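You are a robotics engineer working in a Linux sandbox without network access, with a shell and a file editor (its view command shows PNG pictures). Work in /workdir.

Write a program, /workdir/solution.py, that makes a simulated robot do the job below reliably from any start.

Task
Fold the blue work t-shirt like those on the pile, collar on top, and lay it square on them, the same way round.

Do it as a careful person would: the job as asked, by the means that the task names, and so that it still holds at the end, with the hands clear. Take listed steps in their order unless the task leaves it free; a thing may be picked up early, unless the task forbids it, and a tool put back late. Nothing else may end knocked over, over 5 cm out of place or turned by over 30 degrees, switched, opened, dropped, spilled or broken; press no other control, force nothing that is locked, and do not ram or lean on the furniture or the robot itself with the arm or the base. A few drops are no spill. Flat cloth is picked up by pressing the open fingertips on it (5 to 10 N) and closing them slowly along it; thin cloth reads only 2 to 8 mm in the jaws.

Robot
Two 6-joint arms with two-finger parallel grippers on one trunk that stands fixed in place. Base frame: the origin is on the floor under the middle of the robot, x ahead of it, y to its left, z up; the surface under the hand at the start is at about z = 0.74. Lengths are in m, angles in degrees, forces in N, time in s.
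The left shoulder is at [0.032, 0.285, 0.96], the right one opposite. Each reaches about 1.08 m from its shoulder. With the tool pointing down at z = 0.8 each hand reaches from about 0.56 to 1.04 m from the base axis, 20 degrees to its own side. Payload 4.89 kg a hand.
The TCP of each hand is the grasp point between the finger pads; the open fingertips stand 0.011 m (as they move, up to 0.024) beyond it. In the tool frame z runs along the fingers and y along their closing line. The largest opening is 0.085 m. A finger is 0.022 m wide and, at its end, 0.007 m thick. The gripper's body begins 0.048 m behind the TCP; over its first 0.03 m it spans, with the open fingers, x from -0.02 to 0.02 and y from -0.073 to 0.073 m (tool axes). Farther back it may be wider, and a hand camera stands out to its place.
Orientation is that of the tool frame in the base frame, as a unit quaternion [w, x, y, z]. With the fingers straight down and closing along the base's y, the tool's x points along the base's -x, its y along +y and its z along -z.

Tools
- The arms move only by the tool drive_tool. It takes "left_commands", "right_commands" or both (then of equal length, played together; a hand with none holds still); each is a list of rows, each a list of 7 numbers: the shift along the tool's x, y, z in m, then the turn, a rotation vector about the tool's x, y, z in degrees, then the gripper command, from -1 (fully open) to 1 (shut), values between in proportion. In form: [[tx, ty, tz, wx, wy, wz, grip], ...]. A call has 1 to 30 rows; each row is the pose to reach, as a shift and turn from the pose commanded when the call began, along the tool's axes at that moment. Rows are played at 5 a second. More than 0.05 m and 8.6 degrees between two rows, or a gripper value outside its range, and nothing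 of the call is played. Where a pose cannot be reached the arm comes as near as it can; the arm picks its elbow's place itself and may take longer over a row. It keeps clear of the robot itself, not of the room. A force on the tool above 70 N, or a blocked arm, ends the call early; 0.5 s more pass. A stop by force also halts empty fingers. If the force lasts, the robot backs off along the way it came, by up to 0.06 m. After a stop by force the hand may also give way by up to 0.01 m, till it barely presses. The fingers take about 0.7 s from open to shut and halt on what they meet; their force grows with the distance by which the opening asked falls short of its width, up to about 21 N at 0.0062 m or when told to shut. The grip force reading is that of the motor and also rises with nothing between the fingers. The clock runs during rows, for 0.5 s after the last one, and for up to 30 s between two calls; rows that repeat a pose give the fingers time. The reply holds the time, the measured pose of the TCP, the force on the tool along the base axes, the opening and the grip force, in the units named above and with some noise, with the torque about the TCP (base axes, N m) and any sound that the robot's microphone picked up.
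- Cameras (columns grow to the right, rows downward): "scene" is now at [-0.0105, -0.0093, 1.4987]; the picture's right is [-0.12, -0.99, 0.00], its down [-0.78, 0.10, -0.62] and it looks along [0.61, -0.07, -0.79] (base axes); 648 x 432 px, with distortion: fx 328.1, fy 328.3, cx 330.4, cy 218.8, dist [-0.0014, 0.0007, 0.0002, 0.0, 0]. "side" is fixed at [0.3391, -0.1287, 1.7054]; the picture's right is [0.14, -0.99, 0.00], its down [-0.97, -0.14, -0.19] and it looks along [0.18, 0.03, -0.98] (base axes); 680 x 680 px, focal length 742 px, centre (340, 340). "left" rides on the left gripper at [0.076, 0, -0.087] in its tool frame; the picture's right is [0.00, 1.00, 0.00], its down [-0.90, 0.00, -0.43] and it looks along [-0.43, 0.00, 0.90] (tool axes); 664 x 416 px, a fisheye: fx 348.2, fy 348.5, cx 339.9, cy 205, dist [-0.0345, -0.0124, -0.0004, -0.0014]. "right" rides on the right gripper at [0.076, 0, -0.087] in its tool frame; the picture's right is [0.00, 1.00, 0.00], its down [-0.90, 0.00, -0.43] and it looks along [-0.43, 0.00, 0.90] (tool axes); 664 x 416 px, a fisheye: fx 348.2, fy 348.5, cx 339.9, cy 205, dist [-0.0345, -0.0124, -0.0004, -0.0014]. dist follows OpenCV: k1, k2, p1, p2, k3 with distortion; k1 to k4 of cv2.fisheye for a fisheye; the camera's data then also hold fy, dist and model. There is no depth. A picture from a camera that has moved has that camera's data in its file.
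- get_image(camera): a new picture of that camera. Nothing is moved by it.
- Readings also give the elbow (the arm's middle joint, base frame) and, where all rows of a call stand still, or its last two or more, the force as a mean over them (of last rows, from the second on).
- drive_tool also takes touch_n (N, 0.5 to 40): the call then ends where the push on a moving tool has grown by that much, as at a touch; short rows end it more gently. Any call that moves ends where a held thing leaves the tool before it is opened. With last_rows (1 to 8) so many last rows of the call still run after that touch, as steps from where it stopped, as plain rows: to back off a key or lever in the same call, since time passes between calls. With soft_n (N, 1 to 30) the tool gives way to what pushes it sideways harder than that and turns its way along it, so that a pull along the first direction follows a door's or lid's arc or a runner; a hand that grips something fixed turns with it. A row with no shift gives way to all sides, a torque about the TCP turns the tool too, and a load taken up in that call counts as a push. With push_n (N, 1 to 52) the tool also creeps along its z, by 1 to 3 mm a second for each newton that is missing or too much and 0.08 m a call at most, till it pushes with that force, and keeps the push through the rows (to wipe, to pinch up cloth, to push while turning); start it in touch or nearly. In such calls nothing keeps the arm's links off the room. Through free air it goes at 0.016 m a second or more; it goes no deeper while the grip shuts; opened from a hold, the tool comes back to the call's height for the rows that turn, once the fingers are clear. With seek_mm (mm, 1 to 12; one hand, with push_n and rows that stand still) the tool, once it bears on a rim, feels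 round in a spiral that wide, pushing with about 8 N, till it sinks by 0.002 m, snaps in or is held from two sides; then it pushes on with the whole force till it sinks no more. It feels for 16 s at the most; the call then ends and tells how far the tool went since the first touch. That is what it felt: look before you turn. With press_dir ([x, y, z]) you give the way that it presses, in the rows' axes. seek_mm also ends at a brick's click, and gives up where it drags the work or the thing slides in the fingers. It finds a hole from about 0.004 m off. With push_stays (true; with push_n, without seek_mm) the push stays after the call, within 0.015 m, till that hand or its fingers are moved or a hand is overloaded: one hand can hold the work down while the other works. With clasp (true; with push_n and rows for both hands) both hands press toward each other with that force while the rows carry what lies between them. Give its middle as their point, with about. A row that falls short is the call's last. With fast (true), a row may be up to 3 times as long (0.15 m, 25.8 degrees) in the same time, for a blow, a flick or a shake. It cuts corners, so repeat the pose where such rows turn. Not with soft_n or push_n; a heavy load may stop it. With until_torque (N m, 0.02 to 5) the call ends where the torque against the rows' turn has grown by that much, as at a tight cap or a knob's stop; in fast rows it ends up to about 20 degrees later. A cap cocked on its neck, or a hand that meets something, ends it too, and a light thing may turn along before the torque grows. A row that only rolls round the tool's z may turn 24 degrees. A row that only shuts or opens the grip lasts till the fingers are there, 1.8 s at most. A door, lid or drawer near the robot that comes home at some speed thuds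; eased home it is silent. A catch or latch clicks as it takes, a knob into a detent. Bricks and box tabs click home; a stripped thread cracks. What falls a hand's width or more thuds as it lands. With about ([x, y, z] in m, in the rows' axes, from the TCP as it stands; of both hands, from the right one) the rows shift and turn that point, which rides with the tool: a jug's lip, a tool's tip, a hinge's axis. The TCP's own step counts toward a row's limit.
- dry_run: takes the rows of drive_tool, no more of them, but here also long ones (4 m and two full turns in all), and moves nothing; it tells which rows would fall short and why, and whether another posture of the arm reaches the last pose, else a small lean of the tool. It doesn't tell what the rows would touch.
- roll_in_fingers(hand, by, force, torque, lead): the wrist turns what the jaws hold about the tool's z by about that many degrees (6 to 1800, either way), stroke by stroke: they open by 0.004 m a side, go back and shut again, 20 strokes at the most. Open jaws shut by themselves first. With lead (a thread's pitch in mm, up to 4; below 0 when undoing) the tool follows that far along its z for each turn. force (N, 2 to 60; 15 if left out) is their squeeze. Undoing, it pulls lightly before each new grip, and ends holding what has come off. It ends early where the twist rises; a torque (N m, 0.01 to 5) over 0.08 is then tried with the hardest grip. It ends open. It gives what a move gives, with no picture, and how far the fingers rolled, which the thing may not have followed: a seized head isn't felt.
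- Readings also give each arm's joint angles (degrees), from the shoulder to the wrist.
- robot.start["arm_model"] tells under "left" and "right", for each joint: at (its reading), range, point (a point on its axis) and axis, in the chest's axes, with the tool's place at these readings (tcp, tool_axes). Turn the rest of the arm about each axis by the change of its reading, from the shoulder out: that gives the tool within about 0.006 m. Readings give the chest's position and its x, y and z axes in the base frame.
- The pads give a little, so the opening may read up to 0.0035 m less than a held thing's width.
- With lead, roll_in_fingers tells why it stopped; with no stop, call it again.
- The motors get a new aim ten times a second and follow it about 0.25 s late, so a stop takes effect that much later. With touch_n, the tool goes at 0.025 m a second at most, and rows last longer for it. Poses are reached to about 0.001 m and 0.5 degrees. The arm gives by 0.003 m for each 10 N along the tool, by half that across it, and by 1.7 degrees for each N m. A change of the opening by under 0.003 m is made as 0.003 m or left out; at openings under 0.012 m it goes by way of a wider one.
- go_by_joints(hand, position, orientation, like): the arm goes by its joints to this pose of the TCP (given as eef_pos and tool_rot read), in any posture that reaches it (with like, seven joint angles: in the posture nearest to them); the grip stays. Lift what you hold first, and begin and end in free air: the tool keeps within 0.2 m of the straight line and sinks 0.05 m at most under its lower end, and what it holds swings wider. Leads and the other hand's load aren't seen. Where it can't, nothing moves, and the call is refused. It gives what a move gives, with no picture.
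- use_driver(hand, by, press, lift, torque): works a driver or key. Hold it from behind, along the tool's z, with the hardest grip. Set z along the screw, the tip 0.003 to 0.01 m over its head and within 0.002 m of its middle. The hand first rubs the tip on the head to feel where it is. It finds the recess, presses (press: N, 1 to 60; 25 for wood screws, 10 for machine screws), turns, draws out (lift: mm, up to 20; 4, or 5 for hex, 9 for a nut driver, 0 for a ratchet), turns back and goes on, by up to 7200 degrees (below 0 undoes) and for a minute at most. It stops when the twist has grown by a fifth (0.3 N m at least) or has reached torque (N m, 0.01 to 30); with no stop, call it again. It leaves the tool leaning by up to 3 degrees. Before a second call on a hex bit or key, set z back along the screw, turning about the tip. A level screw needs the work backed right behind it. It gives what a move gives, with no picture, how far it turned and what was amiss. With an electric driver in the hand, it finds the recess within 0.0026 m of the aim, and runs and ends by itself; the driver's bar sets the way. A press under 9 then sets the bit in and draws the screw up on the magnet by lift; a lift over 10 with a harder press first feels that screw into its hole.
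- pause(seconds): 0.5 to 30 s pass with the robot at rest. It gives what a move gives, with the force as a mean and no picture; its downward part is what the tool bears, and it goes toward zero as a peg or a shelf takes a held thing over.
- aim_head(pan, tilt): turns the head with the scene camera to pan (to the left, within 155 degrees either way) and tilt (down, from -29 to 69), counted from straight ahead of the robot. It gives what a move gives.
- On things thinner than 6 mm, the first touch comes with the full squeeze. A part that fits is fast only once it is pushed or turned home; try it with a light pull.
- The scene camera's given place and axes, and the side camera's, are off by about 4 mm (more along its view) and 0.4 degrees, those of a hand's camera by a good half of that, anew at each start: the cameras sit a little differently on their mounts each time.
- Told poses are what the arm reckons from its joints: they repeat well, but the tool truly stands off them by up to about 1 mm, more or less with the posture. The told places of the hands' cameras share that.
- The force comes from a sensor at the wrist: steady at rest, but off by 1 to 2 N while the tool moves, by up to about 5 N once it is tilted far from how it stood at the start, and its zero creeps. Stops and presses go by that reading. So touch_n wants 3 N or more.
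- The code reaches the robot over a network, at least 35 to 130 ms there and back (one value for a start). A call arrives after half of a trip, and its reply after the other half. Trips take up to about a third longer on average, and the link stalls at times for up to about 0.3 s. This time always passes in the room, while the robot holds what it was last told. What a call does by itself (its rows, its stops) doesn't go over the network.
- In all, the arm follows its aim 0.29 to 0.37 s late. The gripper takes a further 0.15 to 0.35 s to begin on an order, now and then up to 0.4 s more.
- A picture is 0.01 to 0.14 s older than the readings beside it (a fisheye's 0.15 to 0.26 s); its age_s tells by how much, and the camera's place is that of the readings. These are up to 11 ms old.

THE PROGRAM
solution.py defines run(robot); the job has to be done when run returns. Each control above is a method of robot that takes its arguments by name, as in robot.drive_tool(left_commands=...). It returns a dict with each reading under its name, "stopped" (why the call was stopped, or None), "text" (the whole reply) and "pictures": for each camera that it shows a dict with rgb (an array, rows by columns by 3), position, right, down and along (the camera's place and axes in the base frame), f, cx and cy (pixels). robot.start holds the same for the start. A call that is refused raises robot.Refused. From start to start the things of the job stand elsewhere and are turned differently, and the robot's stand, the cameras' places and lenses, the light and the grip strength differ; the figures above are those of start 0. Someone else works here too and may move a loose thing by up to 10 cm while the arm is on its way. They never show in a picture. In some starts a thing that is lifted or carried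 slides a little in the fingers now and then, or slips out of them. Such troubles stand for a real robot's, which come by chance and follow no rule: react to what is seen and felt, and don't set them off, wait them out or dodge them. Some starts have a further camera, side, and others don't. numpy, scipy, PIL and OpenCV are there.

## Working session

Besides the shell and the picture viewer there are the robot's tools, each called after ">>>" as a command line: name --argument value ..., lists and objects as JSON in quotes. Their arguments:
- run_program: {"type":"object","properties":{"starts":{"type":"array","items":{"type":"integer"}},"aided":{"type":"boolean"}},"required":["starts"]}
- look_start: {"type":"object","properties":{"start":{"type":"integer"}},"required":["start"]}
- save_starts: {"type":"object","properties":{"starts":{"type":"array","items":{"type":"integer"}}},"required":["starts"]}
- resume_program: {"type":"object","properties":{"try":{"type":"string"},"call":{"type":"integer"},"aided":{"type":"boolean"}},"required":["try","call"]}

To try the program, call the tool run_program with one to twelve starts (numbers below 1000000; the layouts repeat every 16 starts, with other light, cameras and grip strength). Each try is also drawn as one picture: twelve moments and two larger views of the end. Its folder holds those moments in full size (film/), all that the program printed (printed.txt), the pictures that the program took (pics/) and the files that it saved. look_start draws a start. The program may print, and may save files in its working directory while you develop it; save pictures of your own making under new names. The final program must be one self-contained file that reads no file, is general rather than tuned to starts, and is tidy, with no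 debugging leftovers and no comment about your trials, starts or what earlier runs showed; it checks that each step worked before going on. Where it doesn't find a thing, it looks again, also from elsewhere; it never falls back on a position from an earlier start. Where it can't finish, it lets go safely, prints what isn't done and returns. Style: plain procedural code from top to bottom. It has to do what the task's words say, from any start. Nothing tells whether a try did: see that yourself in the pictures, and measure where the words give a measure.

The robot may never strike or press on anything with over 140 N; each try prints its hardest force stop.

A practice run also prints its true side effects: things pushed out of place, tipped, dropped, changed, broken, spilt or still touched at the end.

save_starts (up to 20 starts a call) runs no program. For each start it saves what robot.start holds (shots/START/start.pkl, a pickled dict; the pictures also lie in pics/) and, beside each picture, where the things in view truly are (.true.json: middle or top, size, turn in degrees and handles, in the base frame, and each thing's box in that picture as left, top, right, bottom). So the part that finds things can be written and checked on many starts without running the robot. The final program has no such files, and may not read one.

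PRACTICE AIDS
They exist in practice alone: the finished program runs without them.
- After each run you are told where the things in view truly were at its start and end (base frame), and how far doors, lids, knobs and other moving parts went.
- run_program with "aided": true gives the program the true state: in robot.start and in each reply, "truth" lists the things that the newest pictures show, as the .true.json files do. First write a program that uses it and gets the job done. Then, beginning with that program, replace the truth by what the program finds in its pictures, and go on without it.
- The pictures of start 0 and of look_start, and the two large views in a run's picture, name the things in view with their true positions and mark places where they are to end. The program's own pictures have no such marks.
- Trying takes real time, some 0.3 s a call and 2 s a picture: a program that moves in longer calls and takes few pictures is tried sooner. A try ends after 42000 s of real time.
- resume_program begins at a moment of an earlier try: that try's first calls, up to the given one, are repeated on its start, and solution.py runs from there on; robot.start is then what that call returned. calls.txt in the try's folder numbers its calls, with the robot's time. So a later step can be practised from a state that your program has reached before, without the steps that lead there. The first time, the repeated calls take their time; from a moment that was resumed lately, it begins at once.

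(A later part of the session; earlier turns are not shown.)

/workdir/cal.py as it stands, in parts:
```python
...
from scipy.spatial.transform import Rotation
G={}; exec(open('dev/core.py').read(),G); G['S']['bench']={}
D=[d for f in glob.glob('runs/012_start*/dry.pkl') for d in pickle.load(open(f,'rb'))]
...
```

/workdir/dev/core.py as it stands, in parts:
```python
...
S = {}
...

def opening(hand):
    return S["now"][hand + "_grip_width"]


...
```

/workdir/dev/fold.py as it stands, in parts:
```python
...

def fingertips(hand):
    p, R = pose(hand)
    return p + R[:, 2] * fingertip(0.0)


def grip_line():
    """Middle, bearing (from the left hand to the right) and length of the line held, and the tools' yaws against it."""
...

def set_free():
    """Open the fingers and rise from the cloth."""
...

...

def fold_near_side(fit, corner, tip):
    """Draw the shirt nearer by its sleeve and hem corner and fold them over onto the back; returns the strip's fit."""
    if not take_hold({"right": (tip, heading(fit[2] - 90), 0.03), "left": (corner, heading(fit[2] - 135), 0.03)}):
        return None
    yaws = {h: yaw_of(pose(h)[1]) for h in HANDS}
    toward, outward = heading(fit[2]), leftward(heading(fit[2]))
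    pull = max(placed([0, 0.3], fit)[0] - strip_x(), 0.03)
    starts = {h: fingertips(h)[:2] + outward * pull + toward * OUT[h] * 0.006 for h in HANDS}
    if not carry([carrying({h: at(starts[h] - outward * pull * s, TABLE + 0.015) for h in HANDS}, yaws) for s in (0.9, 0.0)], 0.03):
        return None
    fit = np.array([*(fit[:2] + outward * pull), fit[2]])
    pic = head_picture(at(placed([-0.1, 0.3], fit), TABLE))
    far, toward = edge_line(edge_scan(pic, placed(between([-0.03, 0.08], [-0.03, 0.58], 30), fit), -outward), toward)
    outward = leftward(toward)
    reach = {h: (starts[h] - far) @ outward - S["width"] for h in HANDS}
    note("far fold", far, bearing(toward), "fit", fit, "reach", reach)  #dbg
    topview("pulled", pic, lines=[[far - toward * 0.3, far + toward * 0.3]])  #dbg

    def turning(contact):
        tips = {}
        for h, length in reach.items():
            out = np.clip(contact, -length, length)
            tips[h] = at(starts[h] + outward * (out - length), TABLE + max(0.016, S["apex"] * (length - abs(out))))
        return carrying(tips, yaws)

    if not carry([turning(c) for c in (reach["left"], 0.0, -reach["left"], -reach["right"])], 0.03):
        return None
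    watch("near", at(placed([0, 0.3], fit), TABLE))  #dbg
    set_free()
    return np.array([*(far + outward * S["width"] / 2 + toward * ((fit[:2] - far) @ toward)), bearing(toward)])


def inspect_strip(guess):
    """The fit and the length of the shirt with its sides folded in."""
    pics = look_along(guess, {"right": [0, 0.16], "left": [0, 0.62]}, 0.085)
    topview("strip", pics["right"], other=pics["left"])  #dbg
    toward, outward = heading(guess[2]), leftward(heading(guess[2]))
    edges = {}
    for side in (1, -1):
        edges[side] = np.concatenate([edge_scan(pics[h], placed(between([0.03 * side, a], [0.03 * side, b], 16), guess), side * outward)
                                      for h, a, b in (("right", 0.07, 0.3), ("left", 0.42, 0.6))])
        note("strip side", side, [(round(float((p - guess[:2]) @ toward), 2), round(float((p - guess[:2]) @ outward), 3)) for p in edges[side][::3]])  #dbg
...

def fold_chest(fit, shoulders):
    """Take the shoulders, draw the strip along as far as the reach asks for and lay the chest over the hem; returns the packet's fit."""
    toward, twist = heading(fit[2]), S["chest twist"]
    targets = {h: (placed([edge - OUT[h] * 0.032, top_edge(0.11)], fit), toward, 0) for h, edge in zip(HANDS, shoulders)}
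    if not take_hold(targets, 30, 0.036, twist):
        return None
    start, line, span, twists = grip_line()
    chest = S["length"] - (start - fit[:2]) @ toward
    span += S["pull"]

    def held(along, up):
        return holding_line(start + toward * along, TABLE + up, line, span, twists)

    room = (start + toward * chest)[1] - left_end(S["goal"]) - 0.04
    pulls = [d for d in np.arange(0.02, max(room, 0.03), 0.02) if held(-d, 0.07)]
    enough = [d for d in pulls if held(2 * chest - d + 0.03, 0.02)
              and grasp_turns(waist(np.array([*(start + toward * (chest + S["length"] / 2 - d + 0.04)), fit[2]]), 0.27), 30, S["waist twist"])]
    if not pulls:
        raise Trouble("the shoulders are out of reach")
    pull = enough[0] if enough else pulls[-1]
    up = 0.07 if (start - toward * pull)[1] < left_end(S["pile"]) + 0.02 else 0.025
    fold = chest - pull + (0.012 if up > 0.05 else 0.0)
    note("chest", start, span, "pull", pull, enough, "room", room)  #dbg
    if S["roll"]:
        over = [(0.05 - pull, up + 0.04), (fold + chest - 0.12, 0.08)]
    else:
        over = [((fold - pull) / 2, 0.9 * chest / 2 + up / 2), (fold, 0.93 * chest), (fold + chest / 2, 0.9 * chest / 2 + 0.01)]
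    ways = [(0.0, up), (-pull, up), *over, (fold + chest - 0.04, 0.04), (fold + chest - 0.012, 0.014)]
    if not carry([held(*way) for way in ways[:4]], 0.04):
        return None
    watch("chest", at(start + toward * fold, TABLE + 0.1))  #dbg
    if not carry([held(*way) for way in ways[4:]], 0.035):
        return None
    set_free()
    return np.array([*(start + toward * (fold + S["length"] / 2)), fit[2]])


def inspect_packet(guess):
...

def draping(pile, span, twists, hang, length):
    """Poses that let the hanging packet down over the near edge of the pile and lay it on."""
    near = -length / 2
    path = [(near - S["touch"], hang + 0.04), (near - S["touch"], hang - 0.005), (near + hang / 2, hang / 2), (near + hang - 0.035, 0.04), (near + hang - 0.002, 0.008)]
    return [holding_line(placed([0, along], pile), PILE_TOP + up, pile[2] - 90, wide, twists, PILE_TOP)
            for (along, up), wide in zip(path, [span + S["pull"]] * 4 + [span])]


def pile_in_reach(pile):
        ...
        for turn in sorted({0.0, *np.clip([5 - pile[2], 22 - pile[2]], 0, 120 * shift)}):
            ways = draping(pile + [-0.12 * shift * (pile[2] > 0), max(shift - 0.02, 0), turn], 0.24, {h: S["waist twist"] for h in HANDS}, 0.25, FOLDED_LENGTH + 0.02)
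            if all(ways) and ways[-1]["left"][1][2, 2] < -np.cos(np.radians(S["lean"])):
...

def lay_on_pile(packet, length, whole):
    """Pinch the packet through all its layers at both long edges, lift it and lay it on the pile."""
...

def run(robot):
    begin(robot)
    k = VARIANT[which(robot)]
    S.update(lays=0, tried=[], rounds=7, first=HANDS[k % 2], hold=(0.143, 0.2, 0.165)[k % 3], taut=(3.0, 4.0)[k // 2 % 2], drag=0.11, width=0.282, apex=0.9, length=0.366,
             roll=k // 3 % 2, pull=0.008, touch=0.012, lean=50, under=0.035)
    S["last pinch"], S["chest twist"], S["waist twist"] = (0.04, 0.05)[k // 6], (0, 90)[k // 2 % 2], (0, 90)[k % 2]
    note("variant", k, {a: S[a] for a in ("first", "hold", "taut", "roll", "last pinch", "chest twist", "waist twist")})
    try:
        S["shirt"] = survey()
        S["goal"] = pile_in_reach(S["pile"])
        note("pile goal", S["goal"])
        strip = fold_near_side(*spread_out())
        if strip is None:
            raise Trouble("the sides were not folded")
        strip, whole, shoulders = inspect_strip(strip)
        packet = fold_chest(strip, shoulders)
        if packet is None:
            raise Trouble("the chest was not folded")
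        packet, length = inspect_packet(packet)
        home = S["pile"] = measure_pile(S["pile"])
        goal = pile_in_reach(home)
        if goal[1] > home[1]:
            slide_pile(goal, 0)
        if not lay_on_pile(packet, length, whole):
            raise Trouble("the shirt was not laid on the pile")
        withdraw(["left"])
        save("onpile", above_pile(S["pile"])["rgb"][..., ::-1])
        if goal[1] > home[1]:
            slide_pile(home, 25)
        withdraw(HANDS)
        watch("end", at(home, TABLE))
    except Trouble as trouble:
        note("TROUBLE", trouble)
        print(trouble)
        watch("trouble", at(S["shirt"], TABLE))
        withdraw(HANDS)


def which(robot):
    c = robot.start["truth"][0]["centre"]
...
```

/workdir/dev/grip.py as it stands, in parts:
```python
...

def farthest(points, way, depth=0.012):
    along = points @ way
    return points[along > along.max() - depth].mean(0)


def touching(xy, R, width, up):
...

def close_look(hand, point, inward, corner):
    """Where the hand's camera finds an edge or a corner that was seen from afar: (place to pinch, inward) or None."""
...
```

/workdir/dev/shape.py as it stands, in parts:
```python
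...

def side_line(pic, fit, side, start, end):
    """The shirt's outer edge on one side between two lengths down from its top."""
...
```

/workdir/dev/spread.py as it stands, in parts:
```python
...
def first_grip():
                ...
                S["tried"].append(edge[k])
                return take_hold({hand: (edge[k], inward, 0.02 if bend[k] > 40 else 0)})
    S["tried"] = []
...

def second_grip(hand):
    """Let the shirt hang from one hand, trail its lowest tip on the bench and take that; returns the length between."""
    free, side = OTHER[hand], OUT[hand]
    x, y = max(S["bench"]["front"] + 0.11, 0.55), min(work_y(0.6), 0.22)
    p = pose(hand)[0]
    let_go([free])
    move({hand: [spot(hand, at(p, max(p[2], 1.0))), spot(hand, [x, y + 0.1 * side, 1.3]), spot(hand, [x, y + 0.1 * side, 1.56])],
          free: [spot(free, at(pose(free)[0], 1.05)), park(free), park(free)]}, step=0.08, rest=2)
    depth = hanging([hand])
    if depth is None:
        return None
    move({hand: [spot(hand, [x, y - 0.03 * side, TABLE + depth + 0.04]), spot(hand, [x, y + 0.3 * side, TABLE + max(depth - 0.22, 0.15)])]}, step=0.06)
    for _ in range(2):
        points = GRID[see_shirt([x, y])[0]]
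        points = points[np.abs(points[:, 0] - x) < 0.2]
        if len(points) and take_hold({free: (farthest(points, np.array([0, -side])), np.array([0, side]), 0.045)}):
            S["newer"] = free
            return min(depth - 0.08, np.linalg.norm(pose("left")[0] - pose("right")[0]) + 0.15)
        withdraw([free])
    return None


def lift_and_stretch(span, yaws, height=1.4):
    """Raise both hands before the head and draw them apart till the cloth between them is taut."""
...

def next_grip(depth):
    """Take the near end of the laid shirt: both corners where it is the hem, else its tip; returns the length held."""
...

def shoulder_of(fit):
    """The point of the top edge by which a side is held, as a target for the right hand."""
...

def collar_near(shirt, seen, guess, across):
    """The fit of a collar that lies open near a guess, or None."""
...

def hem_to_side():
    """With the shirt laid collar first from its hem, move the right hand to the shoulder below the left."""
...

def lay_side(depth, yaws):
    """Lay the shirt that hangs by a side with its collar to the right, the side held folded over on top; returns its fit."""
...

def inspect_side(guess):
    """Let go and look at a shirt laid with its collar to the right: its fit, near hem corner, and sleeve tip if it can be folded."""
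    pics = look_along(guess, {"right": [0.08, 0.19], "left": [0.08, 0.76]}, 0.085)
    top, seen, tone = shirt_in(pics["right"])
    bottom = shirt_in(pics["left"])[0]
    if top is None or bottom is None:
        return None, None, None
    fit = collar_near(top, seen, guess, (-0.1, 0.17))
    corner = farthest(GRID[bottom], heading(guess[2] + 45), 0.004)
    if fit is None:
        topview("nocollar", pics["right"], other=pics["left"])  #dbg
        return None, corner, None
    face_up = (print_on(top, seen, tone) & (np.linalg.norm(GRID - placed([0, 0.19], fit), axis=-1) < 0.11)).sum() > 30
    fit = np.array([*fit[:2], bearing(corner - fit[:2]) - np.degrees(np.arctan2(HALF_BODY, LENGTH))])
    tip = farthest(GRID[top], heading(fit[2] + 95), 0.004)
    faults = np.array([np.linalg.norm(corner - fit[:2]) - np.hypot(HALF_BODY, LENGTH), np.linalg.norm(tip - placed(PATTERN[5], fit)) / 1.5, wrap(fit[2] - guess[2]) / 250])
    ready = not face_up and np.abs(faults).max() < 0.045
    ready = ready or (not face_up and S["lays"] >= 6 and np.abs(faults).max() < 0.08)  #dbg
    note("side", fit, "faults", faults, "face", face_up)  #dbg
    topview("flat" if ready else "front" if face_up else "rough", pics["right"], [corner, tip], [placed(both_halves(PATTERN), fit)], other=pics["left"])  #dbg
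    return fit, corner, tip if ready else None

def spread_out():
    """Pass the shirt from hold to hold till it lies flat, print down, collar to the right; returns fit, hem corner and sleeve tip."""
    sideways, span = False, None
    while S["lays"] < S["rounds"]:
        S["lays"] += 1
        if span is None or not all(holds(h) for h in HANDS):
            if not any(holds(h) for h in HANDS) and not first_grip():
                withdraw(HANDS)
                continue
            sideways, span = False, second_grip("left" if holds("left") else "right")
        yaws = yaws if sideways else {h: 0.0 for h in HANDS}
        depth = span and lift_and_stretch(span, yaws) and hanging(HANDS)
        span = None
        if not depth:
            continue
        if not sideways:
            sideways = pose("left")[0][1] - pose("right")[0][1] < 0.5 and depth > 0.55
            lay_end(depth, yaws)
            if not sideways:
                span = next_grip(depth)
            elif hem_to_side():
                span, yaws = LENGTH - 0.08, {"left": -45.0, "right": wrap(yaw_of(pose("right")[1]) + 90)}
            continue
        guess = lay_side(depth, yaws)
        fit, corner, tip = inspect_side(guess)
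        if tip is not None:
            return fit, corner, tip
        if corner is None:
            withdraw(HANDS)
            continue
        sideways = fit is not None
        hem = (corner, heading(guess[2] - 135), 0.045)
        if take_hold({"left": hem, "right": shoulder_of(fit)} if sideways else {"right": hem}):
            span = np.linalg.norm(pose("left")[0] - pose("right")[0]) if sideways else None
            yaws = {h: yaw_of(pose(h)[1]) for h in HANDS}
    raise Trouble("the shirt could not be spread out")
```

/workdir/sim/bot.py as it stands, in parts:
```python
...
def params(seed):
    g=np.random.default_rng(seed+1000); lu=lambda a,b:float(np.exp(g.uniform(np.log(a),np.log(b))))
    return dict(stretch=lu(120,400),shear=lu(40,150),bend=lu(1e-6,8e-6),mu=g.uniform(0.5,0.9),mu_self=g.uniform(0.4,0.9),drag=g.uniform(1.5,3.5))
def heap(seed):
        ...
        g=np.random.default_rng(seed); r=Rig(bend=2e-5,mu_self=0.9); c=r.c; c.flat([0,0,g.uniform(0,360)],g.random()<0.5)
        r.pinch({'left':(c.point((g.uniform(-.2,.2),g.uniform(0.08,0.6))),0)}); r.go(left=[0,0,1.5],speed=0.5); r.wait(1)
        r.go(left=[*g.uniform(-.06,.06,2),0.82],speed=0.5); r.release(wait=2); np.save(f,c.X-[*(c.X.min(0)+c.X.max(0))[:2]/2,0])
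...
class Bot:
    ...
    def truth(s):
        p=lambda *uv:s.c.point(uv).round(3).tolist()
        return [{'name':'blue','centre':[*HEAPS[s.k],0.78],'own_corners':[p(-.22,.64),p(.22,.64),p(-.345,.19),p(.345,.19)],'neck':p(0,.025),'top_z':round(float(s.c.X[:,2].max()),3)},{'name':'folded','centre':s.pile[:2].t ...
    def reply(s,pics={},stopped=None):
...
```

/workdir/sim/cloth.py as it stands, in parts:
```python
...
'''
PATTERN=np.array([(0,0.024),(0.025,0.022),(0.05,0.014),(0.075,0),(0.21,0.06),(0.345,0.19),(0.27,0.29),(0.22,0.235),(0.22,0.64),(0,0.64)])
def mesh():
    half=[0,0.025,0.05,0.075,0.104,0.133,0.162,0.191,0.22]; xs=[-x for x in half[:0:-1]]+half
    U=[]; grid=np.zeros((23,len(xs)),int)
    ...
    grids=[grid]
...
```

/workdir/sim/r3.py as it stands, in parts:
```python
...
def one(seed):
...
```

```bash
cd /workdir && python3 - <<'EOF'
import re
def sub(path, old, new, count=1):
    s=open(path).read(); assert old in s, (path, old[:60]); open(path,'w').write(s.replace(old,new,count))
def swap(path, name, new):
    s=open(path).read(); m=re.search(r'^def %s\(.*?(?=^(?:def |# -----|VARIANT)|\Z)'%name, s, re.S|re.M); assert m, name
    open(path,'w').write(s[:m.start()]+(new.strip('\n')+'\n\n\n' if new else '')+s[m.end():])
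open('ed.py','w').write('''import re
def sub(path, old, new, count=1):
    s=open(path).read(); assert old in s, (path, old[:60]); open(path,'w').write(s.replace(old,new,count))
def swap(path, name, new):
    s=open(path).read(); m=re.search(r'^def %s\\(.*?(?=^(?:def |# -----|VARIANT)|\\Z)'%name, s, re.S|re.M); assert m, name
    open(path,'w').write(s[:m.start()]+(new.strip('\\n')+'\\n\\n\\n' if new else '')+s[m.end():])
''')
g='dev/grip.py'
swap(g,'farthest','''
def farthest(points, way, depth=0.012):
    along = points @ way
    return points[(along > along.max() - depth) & (np.linalg.norm(points - points[along.argmax()], axis=1) < 0.04)].mean(0)
''')
swap(g,'pinch','''
def toward_other(places):
    """For two hands at work close together, the way from each to the other; else nothing."""
    near = len(places) == 2 and np.linalg.norm(places["left"] - places["right"]) < 0.3
    return {h: unit(places[OTHER[h]] - places[h])[:2] if near else np.zeros(2) for h in places}


def pinch(goals, width, raised=0.0, scoop=0):
    """Press the open fingertips on the cloth and close them along the bench, leaving the cloth between two hands as it lies."""
    inner = toward_other({h: xy for h, (xy, _) in goals.items()})
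    goals = {h: (xy, turned(np.cross(at(inner[h], 0), UP), scoop) @ R) for h, (xy, R) in goals.items()}
    if move({h: [(touching(xy, R, width, up + raised), R, width) for up in (0.04, 0.008, 0.002, -0.001)] for h, (xy, R) in goals.items()}):
        return
    parts = (0.75, 0.5, 0.25, 0.0, 0.0) if any(v.any() for v in inner.values()) else (0.6, 0.0)
    if play({h: [(touching(xy + inner[h] * width * (1 - s) / 2, R, s * width, raised - 0.001 * (s > 0)), R, s * width) for s in parts] for h, (xy, R) in goals.items()}):
        set_jaws(goals, 0.0)
''')
swap(g,'close_look','''
def close_look(hand, point, inward, corner, inset):
    """Where the hand's camera finds an edge or a corner that was seen from afar: (place to pinch, inward) or None."""
    pic = picture(hand)
    if not corner:
        ends = edge_scan(pic, between(*(point + 0.06 * inward + s * leftward(inward) for s in (-0.012, 0.012)), 7), -inward, reach=0.11)
        return (np.median(ends, 0) + inset * inward, inward) if len(ends) > 2 else None
    steps = np.arange(-0.09, 0.09, 0.0015)
    area = point + np.stack(np.meshgrid(steps, steps, indexing="ij"), -1)
    found = blobs(lookup(pic, level(area, TABLE + 0.004))[0] & (np.linalg.norm(area - point, axis=-1) < corner + 0.02), 150)
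    if not found:
        return None
    points = area[found[0]]
    end = farthest(points, -inward, 0.004)
    inward = unit(points[np.linalg.norm(points - end, axis=1) < 0.035].mean(0) - end)
    return (end + (inset + 0.004) * inward, inward) if np.linalg.norm(end - point) < corner else None
''')
swap(g,'take_hold','''
def take_hold(targets, leeway=90, width=0.04, twist=0, inset=0.014, **style):
    """Pinch with each hand its target (point on the outline, inward, search radius for a corner or 0 for an edge)."""
    for deeper in (0.0, 0.004, 0.008):
        goals = grasp_turns(targets, leeway, twist)
        if not goals:
            note("no grasp", targets)  #dbg
            return False
        let_go(targets)
        if hover(goals):
            return False
        found = {h: close_look(h, *target, inset + deeper) for h, target in targets.items()}
        for h in targets: note("target", h, *targets[h], "->", *(found[h] or ()))  #dbg
        goals = all(found.values()) and grasp_turns(found, leeway, twist)
        if not goals:
            return False
        pinch(goals, width, **style)
        targets = {h: target for h, target in targets.items() if not holds(h)}
        if not targets:
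            return True
    return False
''')
s='dev/spread.py'
swap(s,'second_grip','''
def second_grip(hand):
    """Let the shirt hang from one hand, trail its lowest tip on the bench and take that; returns the length between."""
    free, side = OTHER[hand], OUT[hand]
    x, y = max(S["bench"]["front"] + 0.11, 0.55), min(work_y(0.6), 0.22) + 0.08 * (hand == "right")
    p = pose(hand)[0]
    let_go([free])
    move({hand: [spot(hand, at(p, max(p[2], 1.0))), spot(hand, [x, y + 0.1 * side, 1.3]), spot(hand, [x, y + 0.1 * side, 1.56])],
          free: [spot(free, at(pose(free)[0], 1.05)), park(free), park(free)]}, step=0.08, rest=2)
    depth = hanging([hand])
    if depth is None:
        return None
    move({hand: [spot(hand, [x, y - 0.03 * side, TABLE + depth + 0.04]), spot(hand, [x, y + 0.3 * side, TABLE + max(depth - 0.22, 0.15)])]}, step=0.06)
    S["shirt"] = np.array([x, y])
    for _ in range(2):
        cloth = lookup(head_picture([x, y, TABLE]), level(GRID, TABLE + 0.004))[0]
        found = blobs(cloth & on_bench(GRID) & (np.abs(GRID[..., 0] - x) < 0.2), 0.002 / CELL ** 2)
        if found and take_hold({free: (farthest(GRID[np.any(found, 0)], np.array([0, -side])), np.array([0, side]), 0.06)}):
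            S["newer"] = free
            return min(depth - 0.08, np.linalg.norm(pose("left")[0] - pose("right")[0]) + 0.15)
        withdraw([free])
    return None
''')
swap(s,'lift_and_stretch','''
def lift_and_stretch(span, yaws, drop):
    """Raise both hands before the head, the left one lower by drop, and draw them apart till the cloth between them is taut."""
    x, y = max(S["bench"]["front"], 0.5), min(work_y(span), 0.3)
    z = {h: 1.4 - OUT[h] * drop / 2 for h in HANDS}
    ends = {h: spot(h, [x, y + OUT[h] * 0.42, z[h]], yaws[h]) for h in HANDS}
    starts = {h: pose(h)[0] for h in HANDS}
    goals = {h: np.array([x, y + OUT[h] * span / 2, z[h]]) for h in HANDS}
    middle = {h: spot(h, at((starts[h] + goals[h]) / 2, max(1.1, max(p[2] for p in starts.values()))),
                      yaws[h] + wrap(yaw_of(pose(h)[1]) - yaws[h]) / 2) for h in HANDS}
    lean = {h: max((ends[h][1], spot(h, goals[h], yaws[h])[1]), key=lambda R: R[2, 2]) for h in HANDS}
    move({h: [middle[h], (goals[h], lean[h])] for h in HANDS}, step=0.07, rest=1)
    if not all(holds(h) for h in HANDS):
        return False
    move({h: [(ends[h][0], lean[h])] for h in HANDS}, step=0.02, touch_n=S["taut"])
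    return all(holds(h) for h in HANDS)
''')
swap(s,'next_grip','''
def hem_corners(shirt):
    """The two corners of the laid shirt's near end, if that is straight and as wide as a hem."""
    points = GRID[shirt]
    points = points[points[:, 0] < points[:, 0].min() + 0.17]
    left, right = (farthest(points, heading(a), 0.004) for a in (135, -135))
    along, width = unit(right - left), np.linalg.norm(right - left)
    edge = (outline(shirt) - left) @ np.array([along, leftward(along)]).T
    edge = edge[(edge[:, 0] > 0.03) & (edge[:, 0] < width - 0.03) & (edge[:, 1] < 0.1)]
    if len(edge) < 10 or not 0.365 < width < 0.51:
        return None
    rough = np.abs(edge[:, 1] - np.polyval(np.polyfit(*edge.T, 2), edge[:, 0])).max()
    note("hem?", width, rough, np.abs(edge[:, 1]).max())  #dbg
    return (left, right) if rough < 0.013 and np.abs(edge[:, 1]).max() < 0.056 else None


def left_shoulder(shirt):
    """Where the fold of a side meets the left shoulder, as a target, if the laid shirt's near end shows both peaks of the neck."""
    edge, y = outline(shirt), np.mean([pose(h)[0][1] for h in HANDS])
    bend = bends(edge, 4)
    near = edge[:, 0] < edge[:, 0].min() + 0.045
    peaks = np.flatnonzero(near & (bend >= ndimage.maximum_filter1d(bend, 9, mode="wrap")) & (bend > 24))
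    pairs = [(bend[a] + bend[b] - 400 * abs((edge[a, 1] + edge[b, 1]) / 2 - y), a) for a in peaks for b in peaks if 0.09 < edge[a, 1] - edge[b, 1] < 0.165]
    if not pairs or max(pairs)[0] < 40:
        return None
    peak = edge[max(pairs)[1]]
    beyond = edge[edge[:, 1] > peak[1] + 0.02]
    point = beyond[np.abs(np.linalg.norm(beyond - peak, axis=1) - 0.085).argmin()]
    return point, -leftward(unit(point - peak)), 0


def next_grip(shirt, hem):
    """Take the near end of the laid shirt: both corners where it is the hem, else its tip; returns the length held."""
    tip = farthest(GRID[shirt], heading(180))
    choices = [{h: (tip, heading(0), 0.06)} for h in (OTHER[S["newer"]], S["newer"])]
    if hem:
        choices.insert(0, {h: (corner, heading(-45 * OUT[h]), 0.06) for h, corner in zip(HANDS, hem)})
    topview("hem" if hem else "tip", S["dbgpic"], hem or [tip])  #dbg
    targets = next((c for c in choices if grasp_turns(c, 90)), None)
    if targets is None or not take_hold(targets):
        withdraw([h for h in HANDS if not holds(h)] or [S["newer"]])
        return None
    S["newer"] = next(iter(targets))
    line = pose("left")[0] - pose("right")[0]
    return np.hypot(line[1], abs(line[0]) + abs(line[2])) - (0.0 if len(targets) == 2 else 0.07)
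''')
swap(s,'shoulder_of','')
swap(s,'collar_near','')
swap(s,'hem_to_side','''
def hem_to_side(shoulder):
    """With the shirt laid collar first from its hem, move the right hand to the shoulder below the left."""
    topview("collar", S["dbgpic"], [shoulder[0]])  #dbg
    x = max(pose("left")[0][0] - 0.13, shoulder[0][0] + 0.27)
    move({h: [spot(h, [x, pose(h)[0][1] - 0.01 * OUT[h], TABLE + 0.08], yaw_of(pose(h)[1]))] for h in HANDS}, step=0.06)
    let_go(["right"])
    move({"left": [spot("left", pose("left")[0] + [-0.02, 0.1, 0.02], yaw_of(pose("left")[1]))],
          "right": [spot("right", pose("right")[0] + [-0.06, 0, 0.08], yaw_of(pose("right")[1]))]}, step=0.06)
    return take_hold({"right": shoulder}, 60)
''')
swap(s,'lay_side','''
def lay_side(depth, yaws, beyond):
    """Lay the shirt that hangs by a side with its collar to the right, that side folded over on top; returns its fit.

    The left hand holds the hem so far beyond the side's fold. The shirt is trailed a little toward its
    collar, which keeps the free corner of the hem from curling."""
    span = np.linalg.norm(fingertips("left") - fingertips("right")) - 0.006
    drop = fingertips("right")[2] - fingertips("left")[2]
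    top = max(left_end(S["pile"]) + 0.06, min(-0.28, S["bench"]["left"] - 0.76))
    y, x0 = {"right": top + 0.03, "left": top + 0.03 + span}, lay_start()
    fold = max(x0 + S["drag"], S["bench"]["front"] + 0.03) + PATTERN[:, 0].max() + FOLDED_WIDTH / 2
    fold = min(fold, farthest_reach(y, 0.05, yaws) - beyond / 2)
    ways = {}
    for h, extra in (("left", beyond), ("right", 0.0)):
        first, last = [x0, y[h] + 0.14 * (fold - x0), depth + 0.03 - OUT[h] * drop / 2], [fold + extra - 0.012, y[h] - OUT[h] * 0.003, 0.04]
        path = [*np.linspace(first, last, 4), [fold, y[h] - OUT[h] * 0.01, max(0.7 * extra, 0.02)], [fold - extra, y[h] - OUT[h] * 0.016, 0.012]]
        ways[h] = [spot(h, np.add(p, [0, 0, TABLE + 0.012]), yaws[h]) for p in path]
        ways[h] = [(p - R[:, 2] * fingertip(0.0) - 0.012 * UP, R) for p, R in ways[h]]
    move({h: way[:4] for h, way in ways.items()}, step=0.06)
    move({h: way[4:] for h, way in ways.items()}, step=0.03)
    S["shirt"] = np.array([fold - FOLDED_WIDTH / 2, top + LENGTH / 2])
    return np.array([fold - FOLDED_WIDTH / 2, top, 90.0])
''')
swap(s,'inspect_side','''
def inspect_side(guess):
    """Let go and look at a shirt laid with its collar to the right: its fit if it lies flat, near hem corner, sleeve tip, and whether the print shows."""
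    pics = look_along(guess, {"right": [0.08, 0.19], "left": [0.08, 0.78]}, 0.085)
    top, seen, tone = shirt_in(pics["right"])
    bottom = shirt_in(pics["left"])[0]
    if top is None or bottom is None:
        return None, None, None, False
    fit, error = match_collar(top, seen, guess, (-0.06, 0.2))
    corner, tip = farthest(GRID[bottom], heading(guess[2] + 45), 0.004), farthest(GRID[top], heading(guess[2] + 95), 0.004)
    face_up = (print_on(top, seen, tone) & (np.linalg.norm(GRID - placed([0, 0.19], fit), axis=-1) < 0.11)).sum() > 30
    fit[2] = bearing(corner - fit[:2]) - np.degrees(np.arctan2(HALF_BODY, LENGTH))
    faults = np.array([error / 0.0038, (np.linalg.norm(corner - fit[:2]) - np.hypot(HALF_BODY, LENGTH)) / 0.03,
                       np.linalg.norm(tip - placed(PATTERN[5], fit)) / 0.06, wrap(fit[2] - guess[2]) / 12])
    flat = np.abs(faults).max() < 1
    flat = flat or (S["now"]["time_s"] > 165 and abs(faults[0]) < 1.1 and np.abs(faults).max() < 3)  #dbg
    note("side", fit, "guess", guess, "faults", faults, "face", face_up)  #dbg
    topview("rough" if not flat else "front" if face_up else "flat", pics["right"], [corner, tip], [placed(both_halves(PATTERN), fit)], other=pics["left"])  #dbg
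    return fit if flat else None, corner, tip, face_up
''')
swap(s,'spread_out','''
def spread_out():
    """Pass the shirt from hold to hold till it lies flat, print down, collar to the right; returns fit, hem corner and sleeve tip."""
    span = beyond = None
    while S["now"]["time_s"] < S["until"] + 45 * (beyond is not None):
        S["lays"] += 1  #dbg
        if span is None or not all(holds(h) for h in HANDS):
            if not any(holds(h) for h in HANDS) and not first_grip():
                withdraw(HANDS)
                continue
            beyond, span = None, second_grip("left" if holds("left") else "right")
        if beyond is None:
            yaws = {h: 0.0 for h in HANDS}
        depth = span and lift_and_stretch(span, yaws, 0.0 if beyond is None else S["drop"] - beyond) and hanging(HANDS)
        span = None
        if not depth:
            continue
        if beyond is None:
            width = pose("left")[0][1] - pose("right")[0][1]
            lay_end(depth, yaws)
            shirt = see_shirt(S["shirt"])[0]
            shoulder = 0.35 < width < 0.53 and depth > 0.55 and left_shoulder(shirt)
            if not shoulder:
                span = next_grip(shirt, depth > 0.46 and hem_corners(shirt))
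            elif hem_to_side(shoulder):
                span, beyond = LENGTH - 0.07, HALF_BODY - 0.012 - FOLDED_WIDTH / 2
                yaws = {"left": -45.0, "right": wrap(yaw_of(pose("right")[1]) + 90)}
            continue
        fit, corner, tip, face_up = inspect_side(lay_side(depth, yaws, beyond))
        if fit is None:
            withdraw(HANDS)
            if tip is not None:
                take_hold({"right": (tip, heading(0), 0.05)})
        elif not face_up:
            return fit, corner, tip
        elif take_hold({"left": (placed([FOLDED_WIDTH / 2, LENGTH], fit), -heading(fit[2]), 0),
                        "right": (placed([FOLDED_WIDTH / 2 + 0.005, top_edge(FOLDED_WIDTH / 2)], fit), heading(fit[2] + 20), 0)}, 45):
            span, beyond = np.linalg.norm(fingertips("left") - fingertips("right")), 0.0
            yaws = {h: yaw_of(pose(h)[1]) for h in HANDS}
    raise Trouble("the shirt could not be spread out")
''')
f='dev/fold.py'
swap(f,'fingertips','')
sub('dev/core.py','def opening(hand):','''def fingertips(hand):
    p, R = pose(hand)
    return p + R[:, 2] * fingertip(0.0)


def opening(hand):''')
swap(f,'set_free','''
def set_free(width=0.03):
    """Open the fingers, undoing the pinch, and rise from the cloth."""
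    poses = {h: pose(h) for h in HANDS}
    inner = toward_other({h: fingertips(h) for h in HANDS})
    play({h: [(p + at(-inner[h] * s * width / 2, up), R, s * width) for s, up in ((0.5, 0), (1, 0), (1, 0), (1, 0.01), (1, 0.04))] for h, (p, R) in poses.items()})
''')
swap(f,'fold_near_side','''
def fold_near_side(fit, corner, tip):
    """Draw the shirt nearer by its sleeve and hem corner and fold them over onto the back; returns the strip's fit."""
    if not take_hold({"right": (tip, heading(fit[2] - 90), 0.04), "left": (corner, heading(fit[2] - 135), 0.04)}):
        return None
    yaws = {h: yaw_of(pose(h)[1]) for h in HANDS}
    toward, outward = heading(fit[2]), leftward(heading(fit[2]))
    pull = max(placed([0, 0.3], fit)[0] - strip_x(), 0.03)
    starts = {h: fingertips(h)[:2] + outward * pull + toward * OUT[h] * 0.006 for h in HANDS}
    if not carry([carrying({h: at(starts[h] - outward * pull * s, TABLE + 0.015) for h in HANDS}, yaws) for s in (0.9, 0.0)], 0.03):
        return None
    fit = np.array([*(fit[:2] + outward * pull), fit[2]])
    middle = at(placed([0, 0.3], fit), TABLE)

    def long_edge(pic, side):
        return edge_line(edge_scan(pic, placed(between([0.06 * side, 0.08], [0.06 * side, 0.6], 40), fit), side * outward, TABLE + 0.006), toward)

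    def moved(travel, heights):
        return carrying({h: at(starts[h] - outward * travel[h], TABLE + heights[h]) for h in HANDS}, yaws)

    pic = head_picture(middle)
    far, toward = long_edge(pic, -1)
    outward = leftward(toward)
    whole = {h: 2 * ((starts[h] - far) @ outward - S["width"]) for h in HANDS}
    note("far fold", far, bearing(toward), "fit", fit, "whole", *whole.values())  #dbg
    topview("pulled", pic, lines=[[far - toward * 0.3, far + toward * 0.3]])  #dbg
    high, low = {"left": 0.05, "right": S["sleeve"]}, {"left": 0.028, "right": 0.035}
    travel = {h: whole[h] - 0.04 for h in HANDS}
    if not carry([moved({h: 0.8 * high[h] for h in HANDS}, high), moved({h: travel[h] - 0.8 * high[h] for h in HANDS}, high), moved(travel, low)], 0.03):
        return None
    pic = head_picture(middle)
    near = long_edge(pic, 1)
    for h in HANDS:
        travel[h] += np.clip(2 * ((crossing(near, (starts[h], outward)) - far) @ outward - S["width"]), -0.01, 0.08)
    note("near fold", near[0], bearing(near[1]), "more", *[travel[h] - whole[h] + 0.04 for h in HANDS])  #dbg
    topview("rolled", pic, lines=[[far - toward * 0.3, far + toward * 0.3], [near[0] - near[1] * 0.3, near[0] + near[1] * 0.3]])  #dbg
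    if not carry([moved(travel, {"left": 0.014, "right": 0.018})], 0.02):
        return None
    set_free()
    return np.array([*(far + outward * S["width"] / 2 + toward * ((fit[:2] - far) @ toward)), bearing(toward)])
''')
sub(f,'{"right": [0, 0.16], "left": [0, 0.62]}','{"right": [0, 0.16], "left": [0, 0.65]}')
sub(f,'("left", 0.42, 0.6)','("left", 0.44, 0.63)')
swap(f,'fold_chest','''
def fold_chest(fit, shoulders):
    """Take the shoulders, draw the strip along as far as the reach asks for and lay the chest over the hem; returns the packet's fit."""
    toward = heading(fit[2])
    targets = {h: (placed([edge - OUT[h] * 0.032, top_edge(0.11)], fit), toward, 0) for h, edge in zip(HANDS, shoulders)}
    if not take_hold(targets, 30, 0.036, inset=S["shoulder inset"]):
        return None
    start, line, span, twists = grip_line()
    chest = S["length"] - (start - fit[:2]) @ toward

    def held(along, up):
        return holding_line(start + toward * along, TABLE + up, line, span + S["pull"] * (up > 0.02), twists)

    room = (start + toward * chest)[1] - left_end(S["goal"]) - 0.04
    pulls = [d for d in np.arange(0.02, max(room, 0.03), 0.02) if held(-d, 0.07)]
    enough = [d for d in pulls if held(2 * chest - d + 0.04, 0.006)
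              and grasp_turns(last_targets(np.array([*(start + toward * (chest + S["length"] / 2 - d + 0.04)), fit[2]]), S["length"]), 30, S["last"]["twist"])]
    if not pulls:
        raise Trouble("the shoulders are out of reach")
    pull = enough[0] if enough else pulls[-1]
    up = 0.07 if (start - toward * pull)[1] < left_end(S["pile"]) + 0.02 else 0.025
    fold, high = chest - pull + (0.012 if up > 0.05 else 0.0), S["chest"]
    end = fold + chest - 0.06
    note("chest", start, span, "pull", pull, enough, "room", room)  #dbg
    if not carry([held(*way) for way in ((0.0, up), (-pull, up), (0.9 * high - pull, high), (end - high, high), (end, 0.04))], 0.04):
        return None
    pic = head_picture(at(start + toward * fold, TABLE))
    seen = edge_scan(pic, placed(between([-0.12, fold + 0.07], [0.12, fold + 0.07], 30), [*start, fit[2]]), -toward, TABLE + 0.012)
    more = np.clip(2 * (chest - end + np.median((seen - start) @ toward)), 0, 0.1) if len(seen) > 4 else 0.05
    note("waist fold", fold, (seen - start) @ toward, "more", more)  #dbg
    topview("chest", pic, seen)  #dbg
    watch("chest", at(start + toward * fold, TABLE))  #dbg
    if not carry([held(end + more, 0.006)], 0.02):
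        return None
    set_free(0.036)
    return np.array([*(start + toward * (end + more - chest + S["length"] / 2)), fit[2]])
''')
swap(f,'waist','''
def last_targets(packet, length):
    """Where the folded shirt is taken up: at its two long edges just above the hem, or at its fold."""
    if S["way"] < 0:
        return {h: (placed([OUT[h] * 0.108, -length / 2], packet), heading(packet[2]), 0) for h in HANDS}
    along = LENGTH - 1.5 * length - S["under"]
    return {h: (placed([OUT[h] * FOLDED_WIDTH / 2, along], packet), -OUT[h] * leftward(heading(packet[2])), 0) for h in HANDS}
''')
swap(f,'draping','''
def draping(pile, span, twists, hang, length):
    """Poses that let the hanging packet down over the near edge of the pile and lay it on."""
    near = -length / 2
    path = [(near - S["touch"], hang + 0.04), (near - S["touch"], hang - 0.005), (near + hang / 2, hang / 2), (near + hang - 0.035, 0.04), (near + hang - 0.002, 0.01)]
    return [holding_line(placed([0, S["way"] * along], pile), PILE_TOP + up, pile[2] - 90, wide, twists, PILE_TOP)
            for (along, up), wide in zip(path, [span + S["pull"]] * 4 + [span])]
''')
sub(f,'0.24, {h: S["waist twist"] for h in HANDS}, 0.25, FOLDED_LENGTH + 0.02)','0.19, {h: 90 for h in HANDS}, 0.27 if S["way"] > 0 else 0.36, FOLDED_LENGTH + 0.02)')
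swap(f,'lay_on_pile','''
def lay_on_pile(packet, length):
    """Pinch the packet through all its layers at both long edges, lift it and lay it on the pile."""
    if not take_hold(last_targets(packet, length), 30, **S["last"]):
        return False
    start, line, span, twists = grip_line()
    back = -S["way"] * heading(packet[2])
    hang = length / 2 - (start - packet[:2]) @ back
    ways = draping(S["pile"], span, twists, hang, length)
    start, goal, turn = start + back * 0.75 * hang, placed([0, -S["way"] * length / 2], S["pile"]), S["pile"][2] - 90 - line
    note("waist grip", start, line, span, twists, hang)  #dbg
    rise = [holding_line(start - back * d, TABLE + up, line, span + S["pull"], twists) for d, up in ((0.72 * hang, 0.025), (0.03, 0.72 * hang), (0.0, hang + 0.08))]
    if not carry(rise + [holding_line(start + (goal - start) * s, TABLE + hang + 0.08, line + turn * s, span + S["pull"], twists) for s in (0.25, 0.5, 0.75)] + ways[:1], 0.035, 3):
        return False
    watch("over", at(S["pile"], 0.9))  #dbg
    watch_hands("over")  #dbg
    if not carry(ways[1:], 0.025):
        return False
    watch("down", at(S["pile"], 0.8))  #dbg
    set_free(S["last"]["width"])
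    return True
''')
swap(f,'run','''
def run(robot):
    begin(robot)
    k = VARIANT[which(robot)]
    S.update(lays=0, tried=[], until=185, first=HANDS[k % 2], taut=4.0, drag=0.14, drop=0.1, width=0.282, length=0.366, pull=0.008, touch=0.012, lean=50, under=0.05)
    S.update(sleeve=(0.075, 0.11)[k // 2 % 2], chest=(0.1, 0.18)[k // 6], way=(1, 1, -1)[k % 3])
    S["shoulder inset"] = (0.02, 0.035)[k // 3 % 2]
    S["last"] = [dict(width=0.04, twist=90, inset=0.028, raised=0.003), dict(width=0.05, twist=90, inset=0.017, raised=0.004, scoop=8), dict(width=0.04, twist=0, inset=0.018, raised=0.003)][k % 3]
    note("variant", k, {a: S[a] for a in ("first", "sleeve", "chest", "way", "shoulder inset", "last")})
    try:
        S["shirt"] = survey()
        S["goal"] = pile_in_reach(S["pile"])
        note("pile goal", S["goal"])
        strip = fold_near_side(*spread_out())
        if strip is None:
            raise Trouble("the sides were not folded")
        strip, whole, shoulders = inspect_strip(strip)
        packet = fold_chest(strip, shoulders)
        if packet is None:
            raise Trouble("the chest was not folded")
        packet, length = inspect_packet(packet)
        home = S["pile"] = measure_pile(S["pile"])
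        goal = pile_in_reach(home)
        if goal[1] > home[1]:
            slide_pile(goal, 0)
        if not lay_on_pile(packet, length):
            raise Trouble("the shirt was not laid on the pile")
        withdraw(["left"])
        save("onpile", above_pile(S["pile"])["rgb"][..., ::-1])
        if goal[1] > home[1]:
            slide_pile(home, 25)
        withdraw(HANDS)
        watch("end", at(home, TABLE))
    except Trouble as trouble:
        note("TROUBLE", trouble)
        print(trouble)
        watch("trouble", at(S["shirt"], TABLE))
        withdraw(HANDS)
''')
swap('dev/shape.py','side_line','')
# offline sim: new pattern
c='sim/cloth.py'
sub(c,'PATTERN=np.array([(0,0.024),(0.025,0.022),(0.05,0.014),(0.075,0),(0.21,0.06),(0.345,0.19),(0.27,0.29),(0.22,0.235),(0.22,0.64),(0,0.64)])','PATTERN=np.array([(0,0.018),(0.025,0.016),(0.05,0.01),(0.072,0),(0.21,0.064),(0.372,0.155),(0.3,0.277),(0.238,0.262),(0.238,0.675),(0,0.675)])')
sub(c,'half=[0,0.025,0.05,0.075,0.104,0.133,0.162,0.191,0.22]','half=[0,0.025,0.05,0.072,0.105,0.138,0.171,0.205,0.238]')
sub(c,'[*np.linspace(top,0.235,8),*np.linspace(0.235,0.64,16)[1:]]','[*np.linspace(top,0.262,8),*np.linspace(0.262,0.675,16)[1:]]')
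sub('sim/bot.py','[p(-.22,.64),p(.22,.64),p(-.345,.19),p(.345,.19)]','[p(-.237,.674),p(.237,.674),p(-.365,.157),p(.365,.157)]')
sub('sim/bot.py','g.uniform(0.08,0.6)','g.uniform(0.1,0.6)')
sub('sim/bot.py',"bend=lu(1e-6,8e-6)","bend=lu(4e-6,2e-5)")
sub('sim/r3.py','x+0.64','x+0.675'); sub('sim/r3.py','y+0.22','y+0.238'); sub('sim/r3.py','y-0.22','y-0.238'); sub('sim/r3.py','return 0.41','return 0.44'); sub('sim/r3.py',"S.update(rounds=3)","S.update(until=110)")
EOF
rm -f /tmp/heap*.npy; sed -i 's/{S\["roll"\],S\["chest twist"\],S\["waist twist"\]}/{S["way"],S["chest"]}/' sim/r4.py; python3 build.py core shape survey grip spread fold && cd sim && export OMP_NUM_THREADS=1 OPENBLAS_NUM_THREADS=1 && time python3 r3.py 0 17 2 19 5 22
```

```text
unused: ['clearance']
the shirt could not be spread out
a place is out of reach
a place is out of reach
0 t=121 lays=4 real=36 far -0.3 near -7.5 left +53.6 right -29.2 neck +63.0 fill 0.56 front 0.40 top 11.2 []
17 t=148 lays=4 real=49 far +33.1 near -24.5 left +66.7 right -34.3 neck +25.0 fill 0.75 front 0.47 top 8.8 ['reach right [ 0.5   -0.005  1.408] 0.772 -178 run>spread_out>lift_and_stretch>move>play', 'reach right [ 0.5   -0.005  1.408] 0.772 -178 run>spread_out>lift_and_stretch>move>play']
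2 t=89 lays=2 real=35 far +5.4 near -17.6 left +71.0 right -63.1 neck +82.7 fill nan front nan top 1.9 ['clearance -0.003 [ 0.57 -0.2   0.78] [ 0.72 -0.19  0.78] run>fold_chest>carry>move>play', 'clearance -0.000 [ 0.57 -0.2   0.79] [ 0.72 -0.19  0.79] run>fold_chest>carry>move>play']
19 t=122 lays=4 real=36 far -22.9 near +10.9 left +75.6 right -52.3 neck +51.4 fill nan front nan top 10.7 []
5 t=94 lays=2 real=30 far +3.0 near -6.2 left +67.5 right -61.1 neck +78.9 fill nan front nan top 1.4 ['clearance 0.002 [ 0.53 -0.18  0.87] [ 0.74 -0.21  0.87] run>fold_chest>take_hold>pinch>move>play', 'clearance -0.000 [ 0.53 -0.18  0.87] [ 0.74 -0.21  0.87] run>fold_chest>take_hold>pinch>move>play']
22 t=124 lays=4 real=40 far +16.1 near +1.1 left +56.2 right -42.1 neck +37.9 fill 0.57 front 0.00 top 2.1 []/workdir/sim/bot.py:165: RuntimeWarning: invalid value encountered in scalar divide
  return f"far {100*(u.max()-.186):+.1f} near {100*(-u.min()-.186):+.1f} left {100*(v.max()-.143):+.1f} right {100*(-v.min()-.143):+.1f} neck {100*(n@[-np.sin(a),np.cos(a)]):+.1f} fill {m.sum()/np.prod(box[1]):.2f} front {(o[...,3]<0).sum()/m.sum():.2f} top {100*(c.X[:,2].max()-0.779):.1f}"
/workdir/sim/bot.py:165: RuntimeWarning: invalid value encountered in scalar divide
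  return f"far {100*(u.max()-.186):+.1f} near {100*(-u.min()-.186):+.1f} left {100*(v.max()-.143):+.1f} right {100*(-v.min()-.143):+.1f} neck {100*(n@[-np.sin(a),np.cos(a)]):+.1f} fill {m.sum()/np.prod(box[1]):.2f} front {(o[...,3]<0).sum()/m.sum():.2f} top {100*(c.X[:,2].max()-0.779):.1f}"

real	2m17.264s
user	3m48.353s
sys	0m1.012s
```

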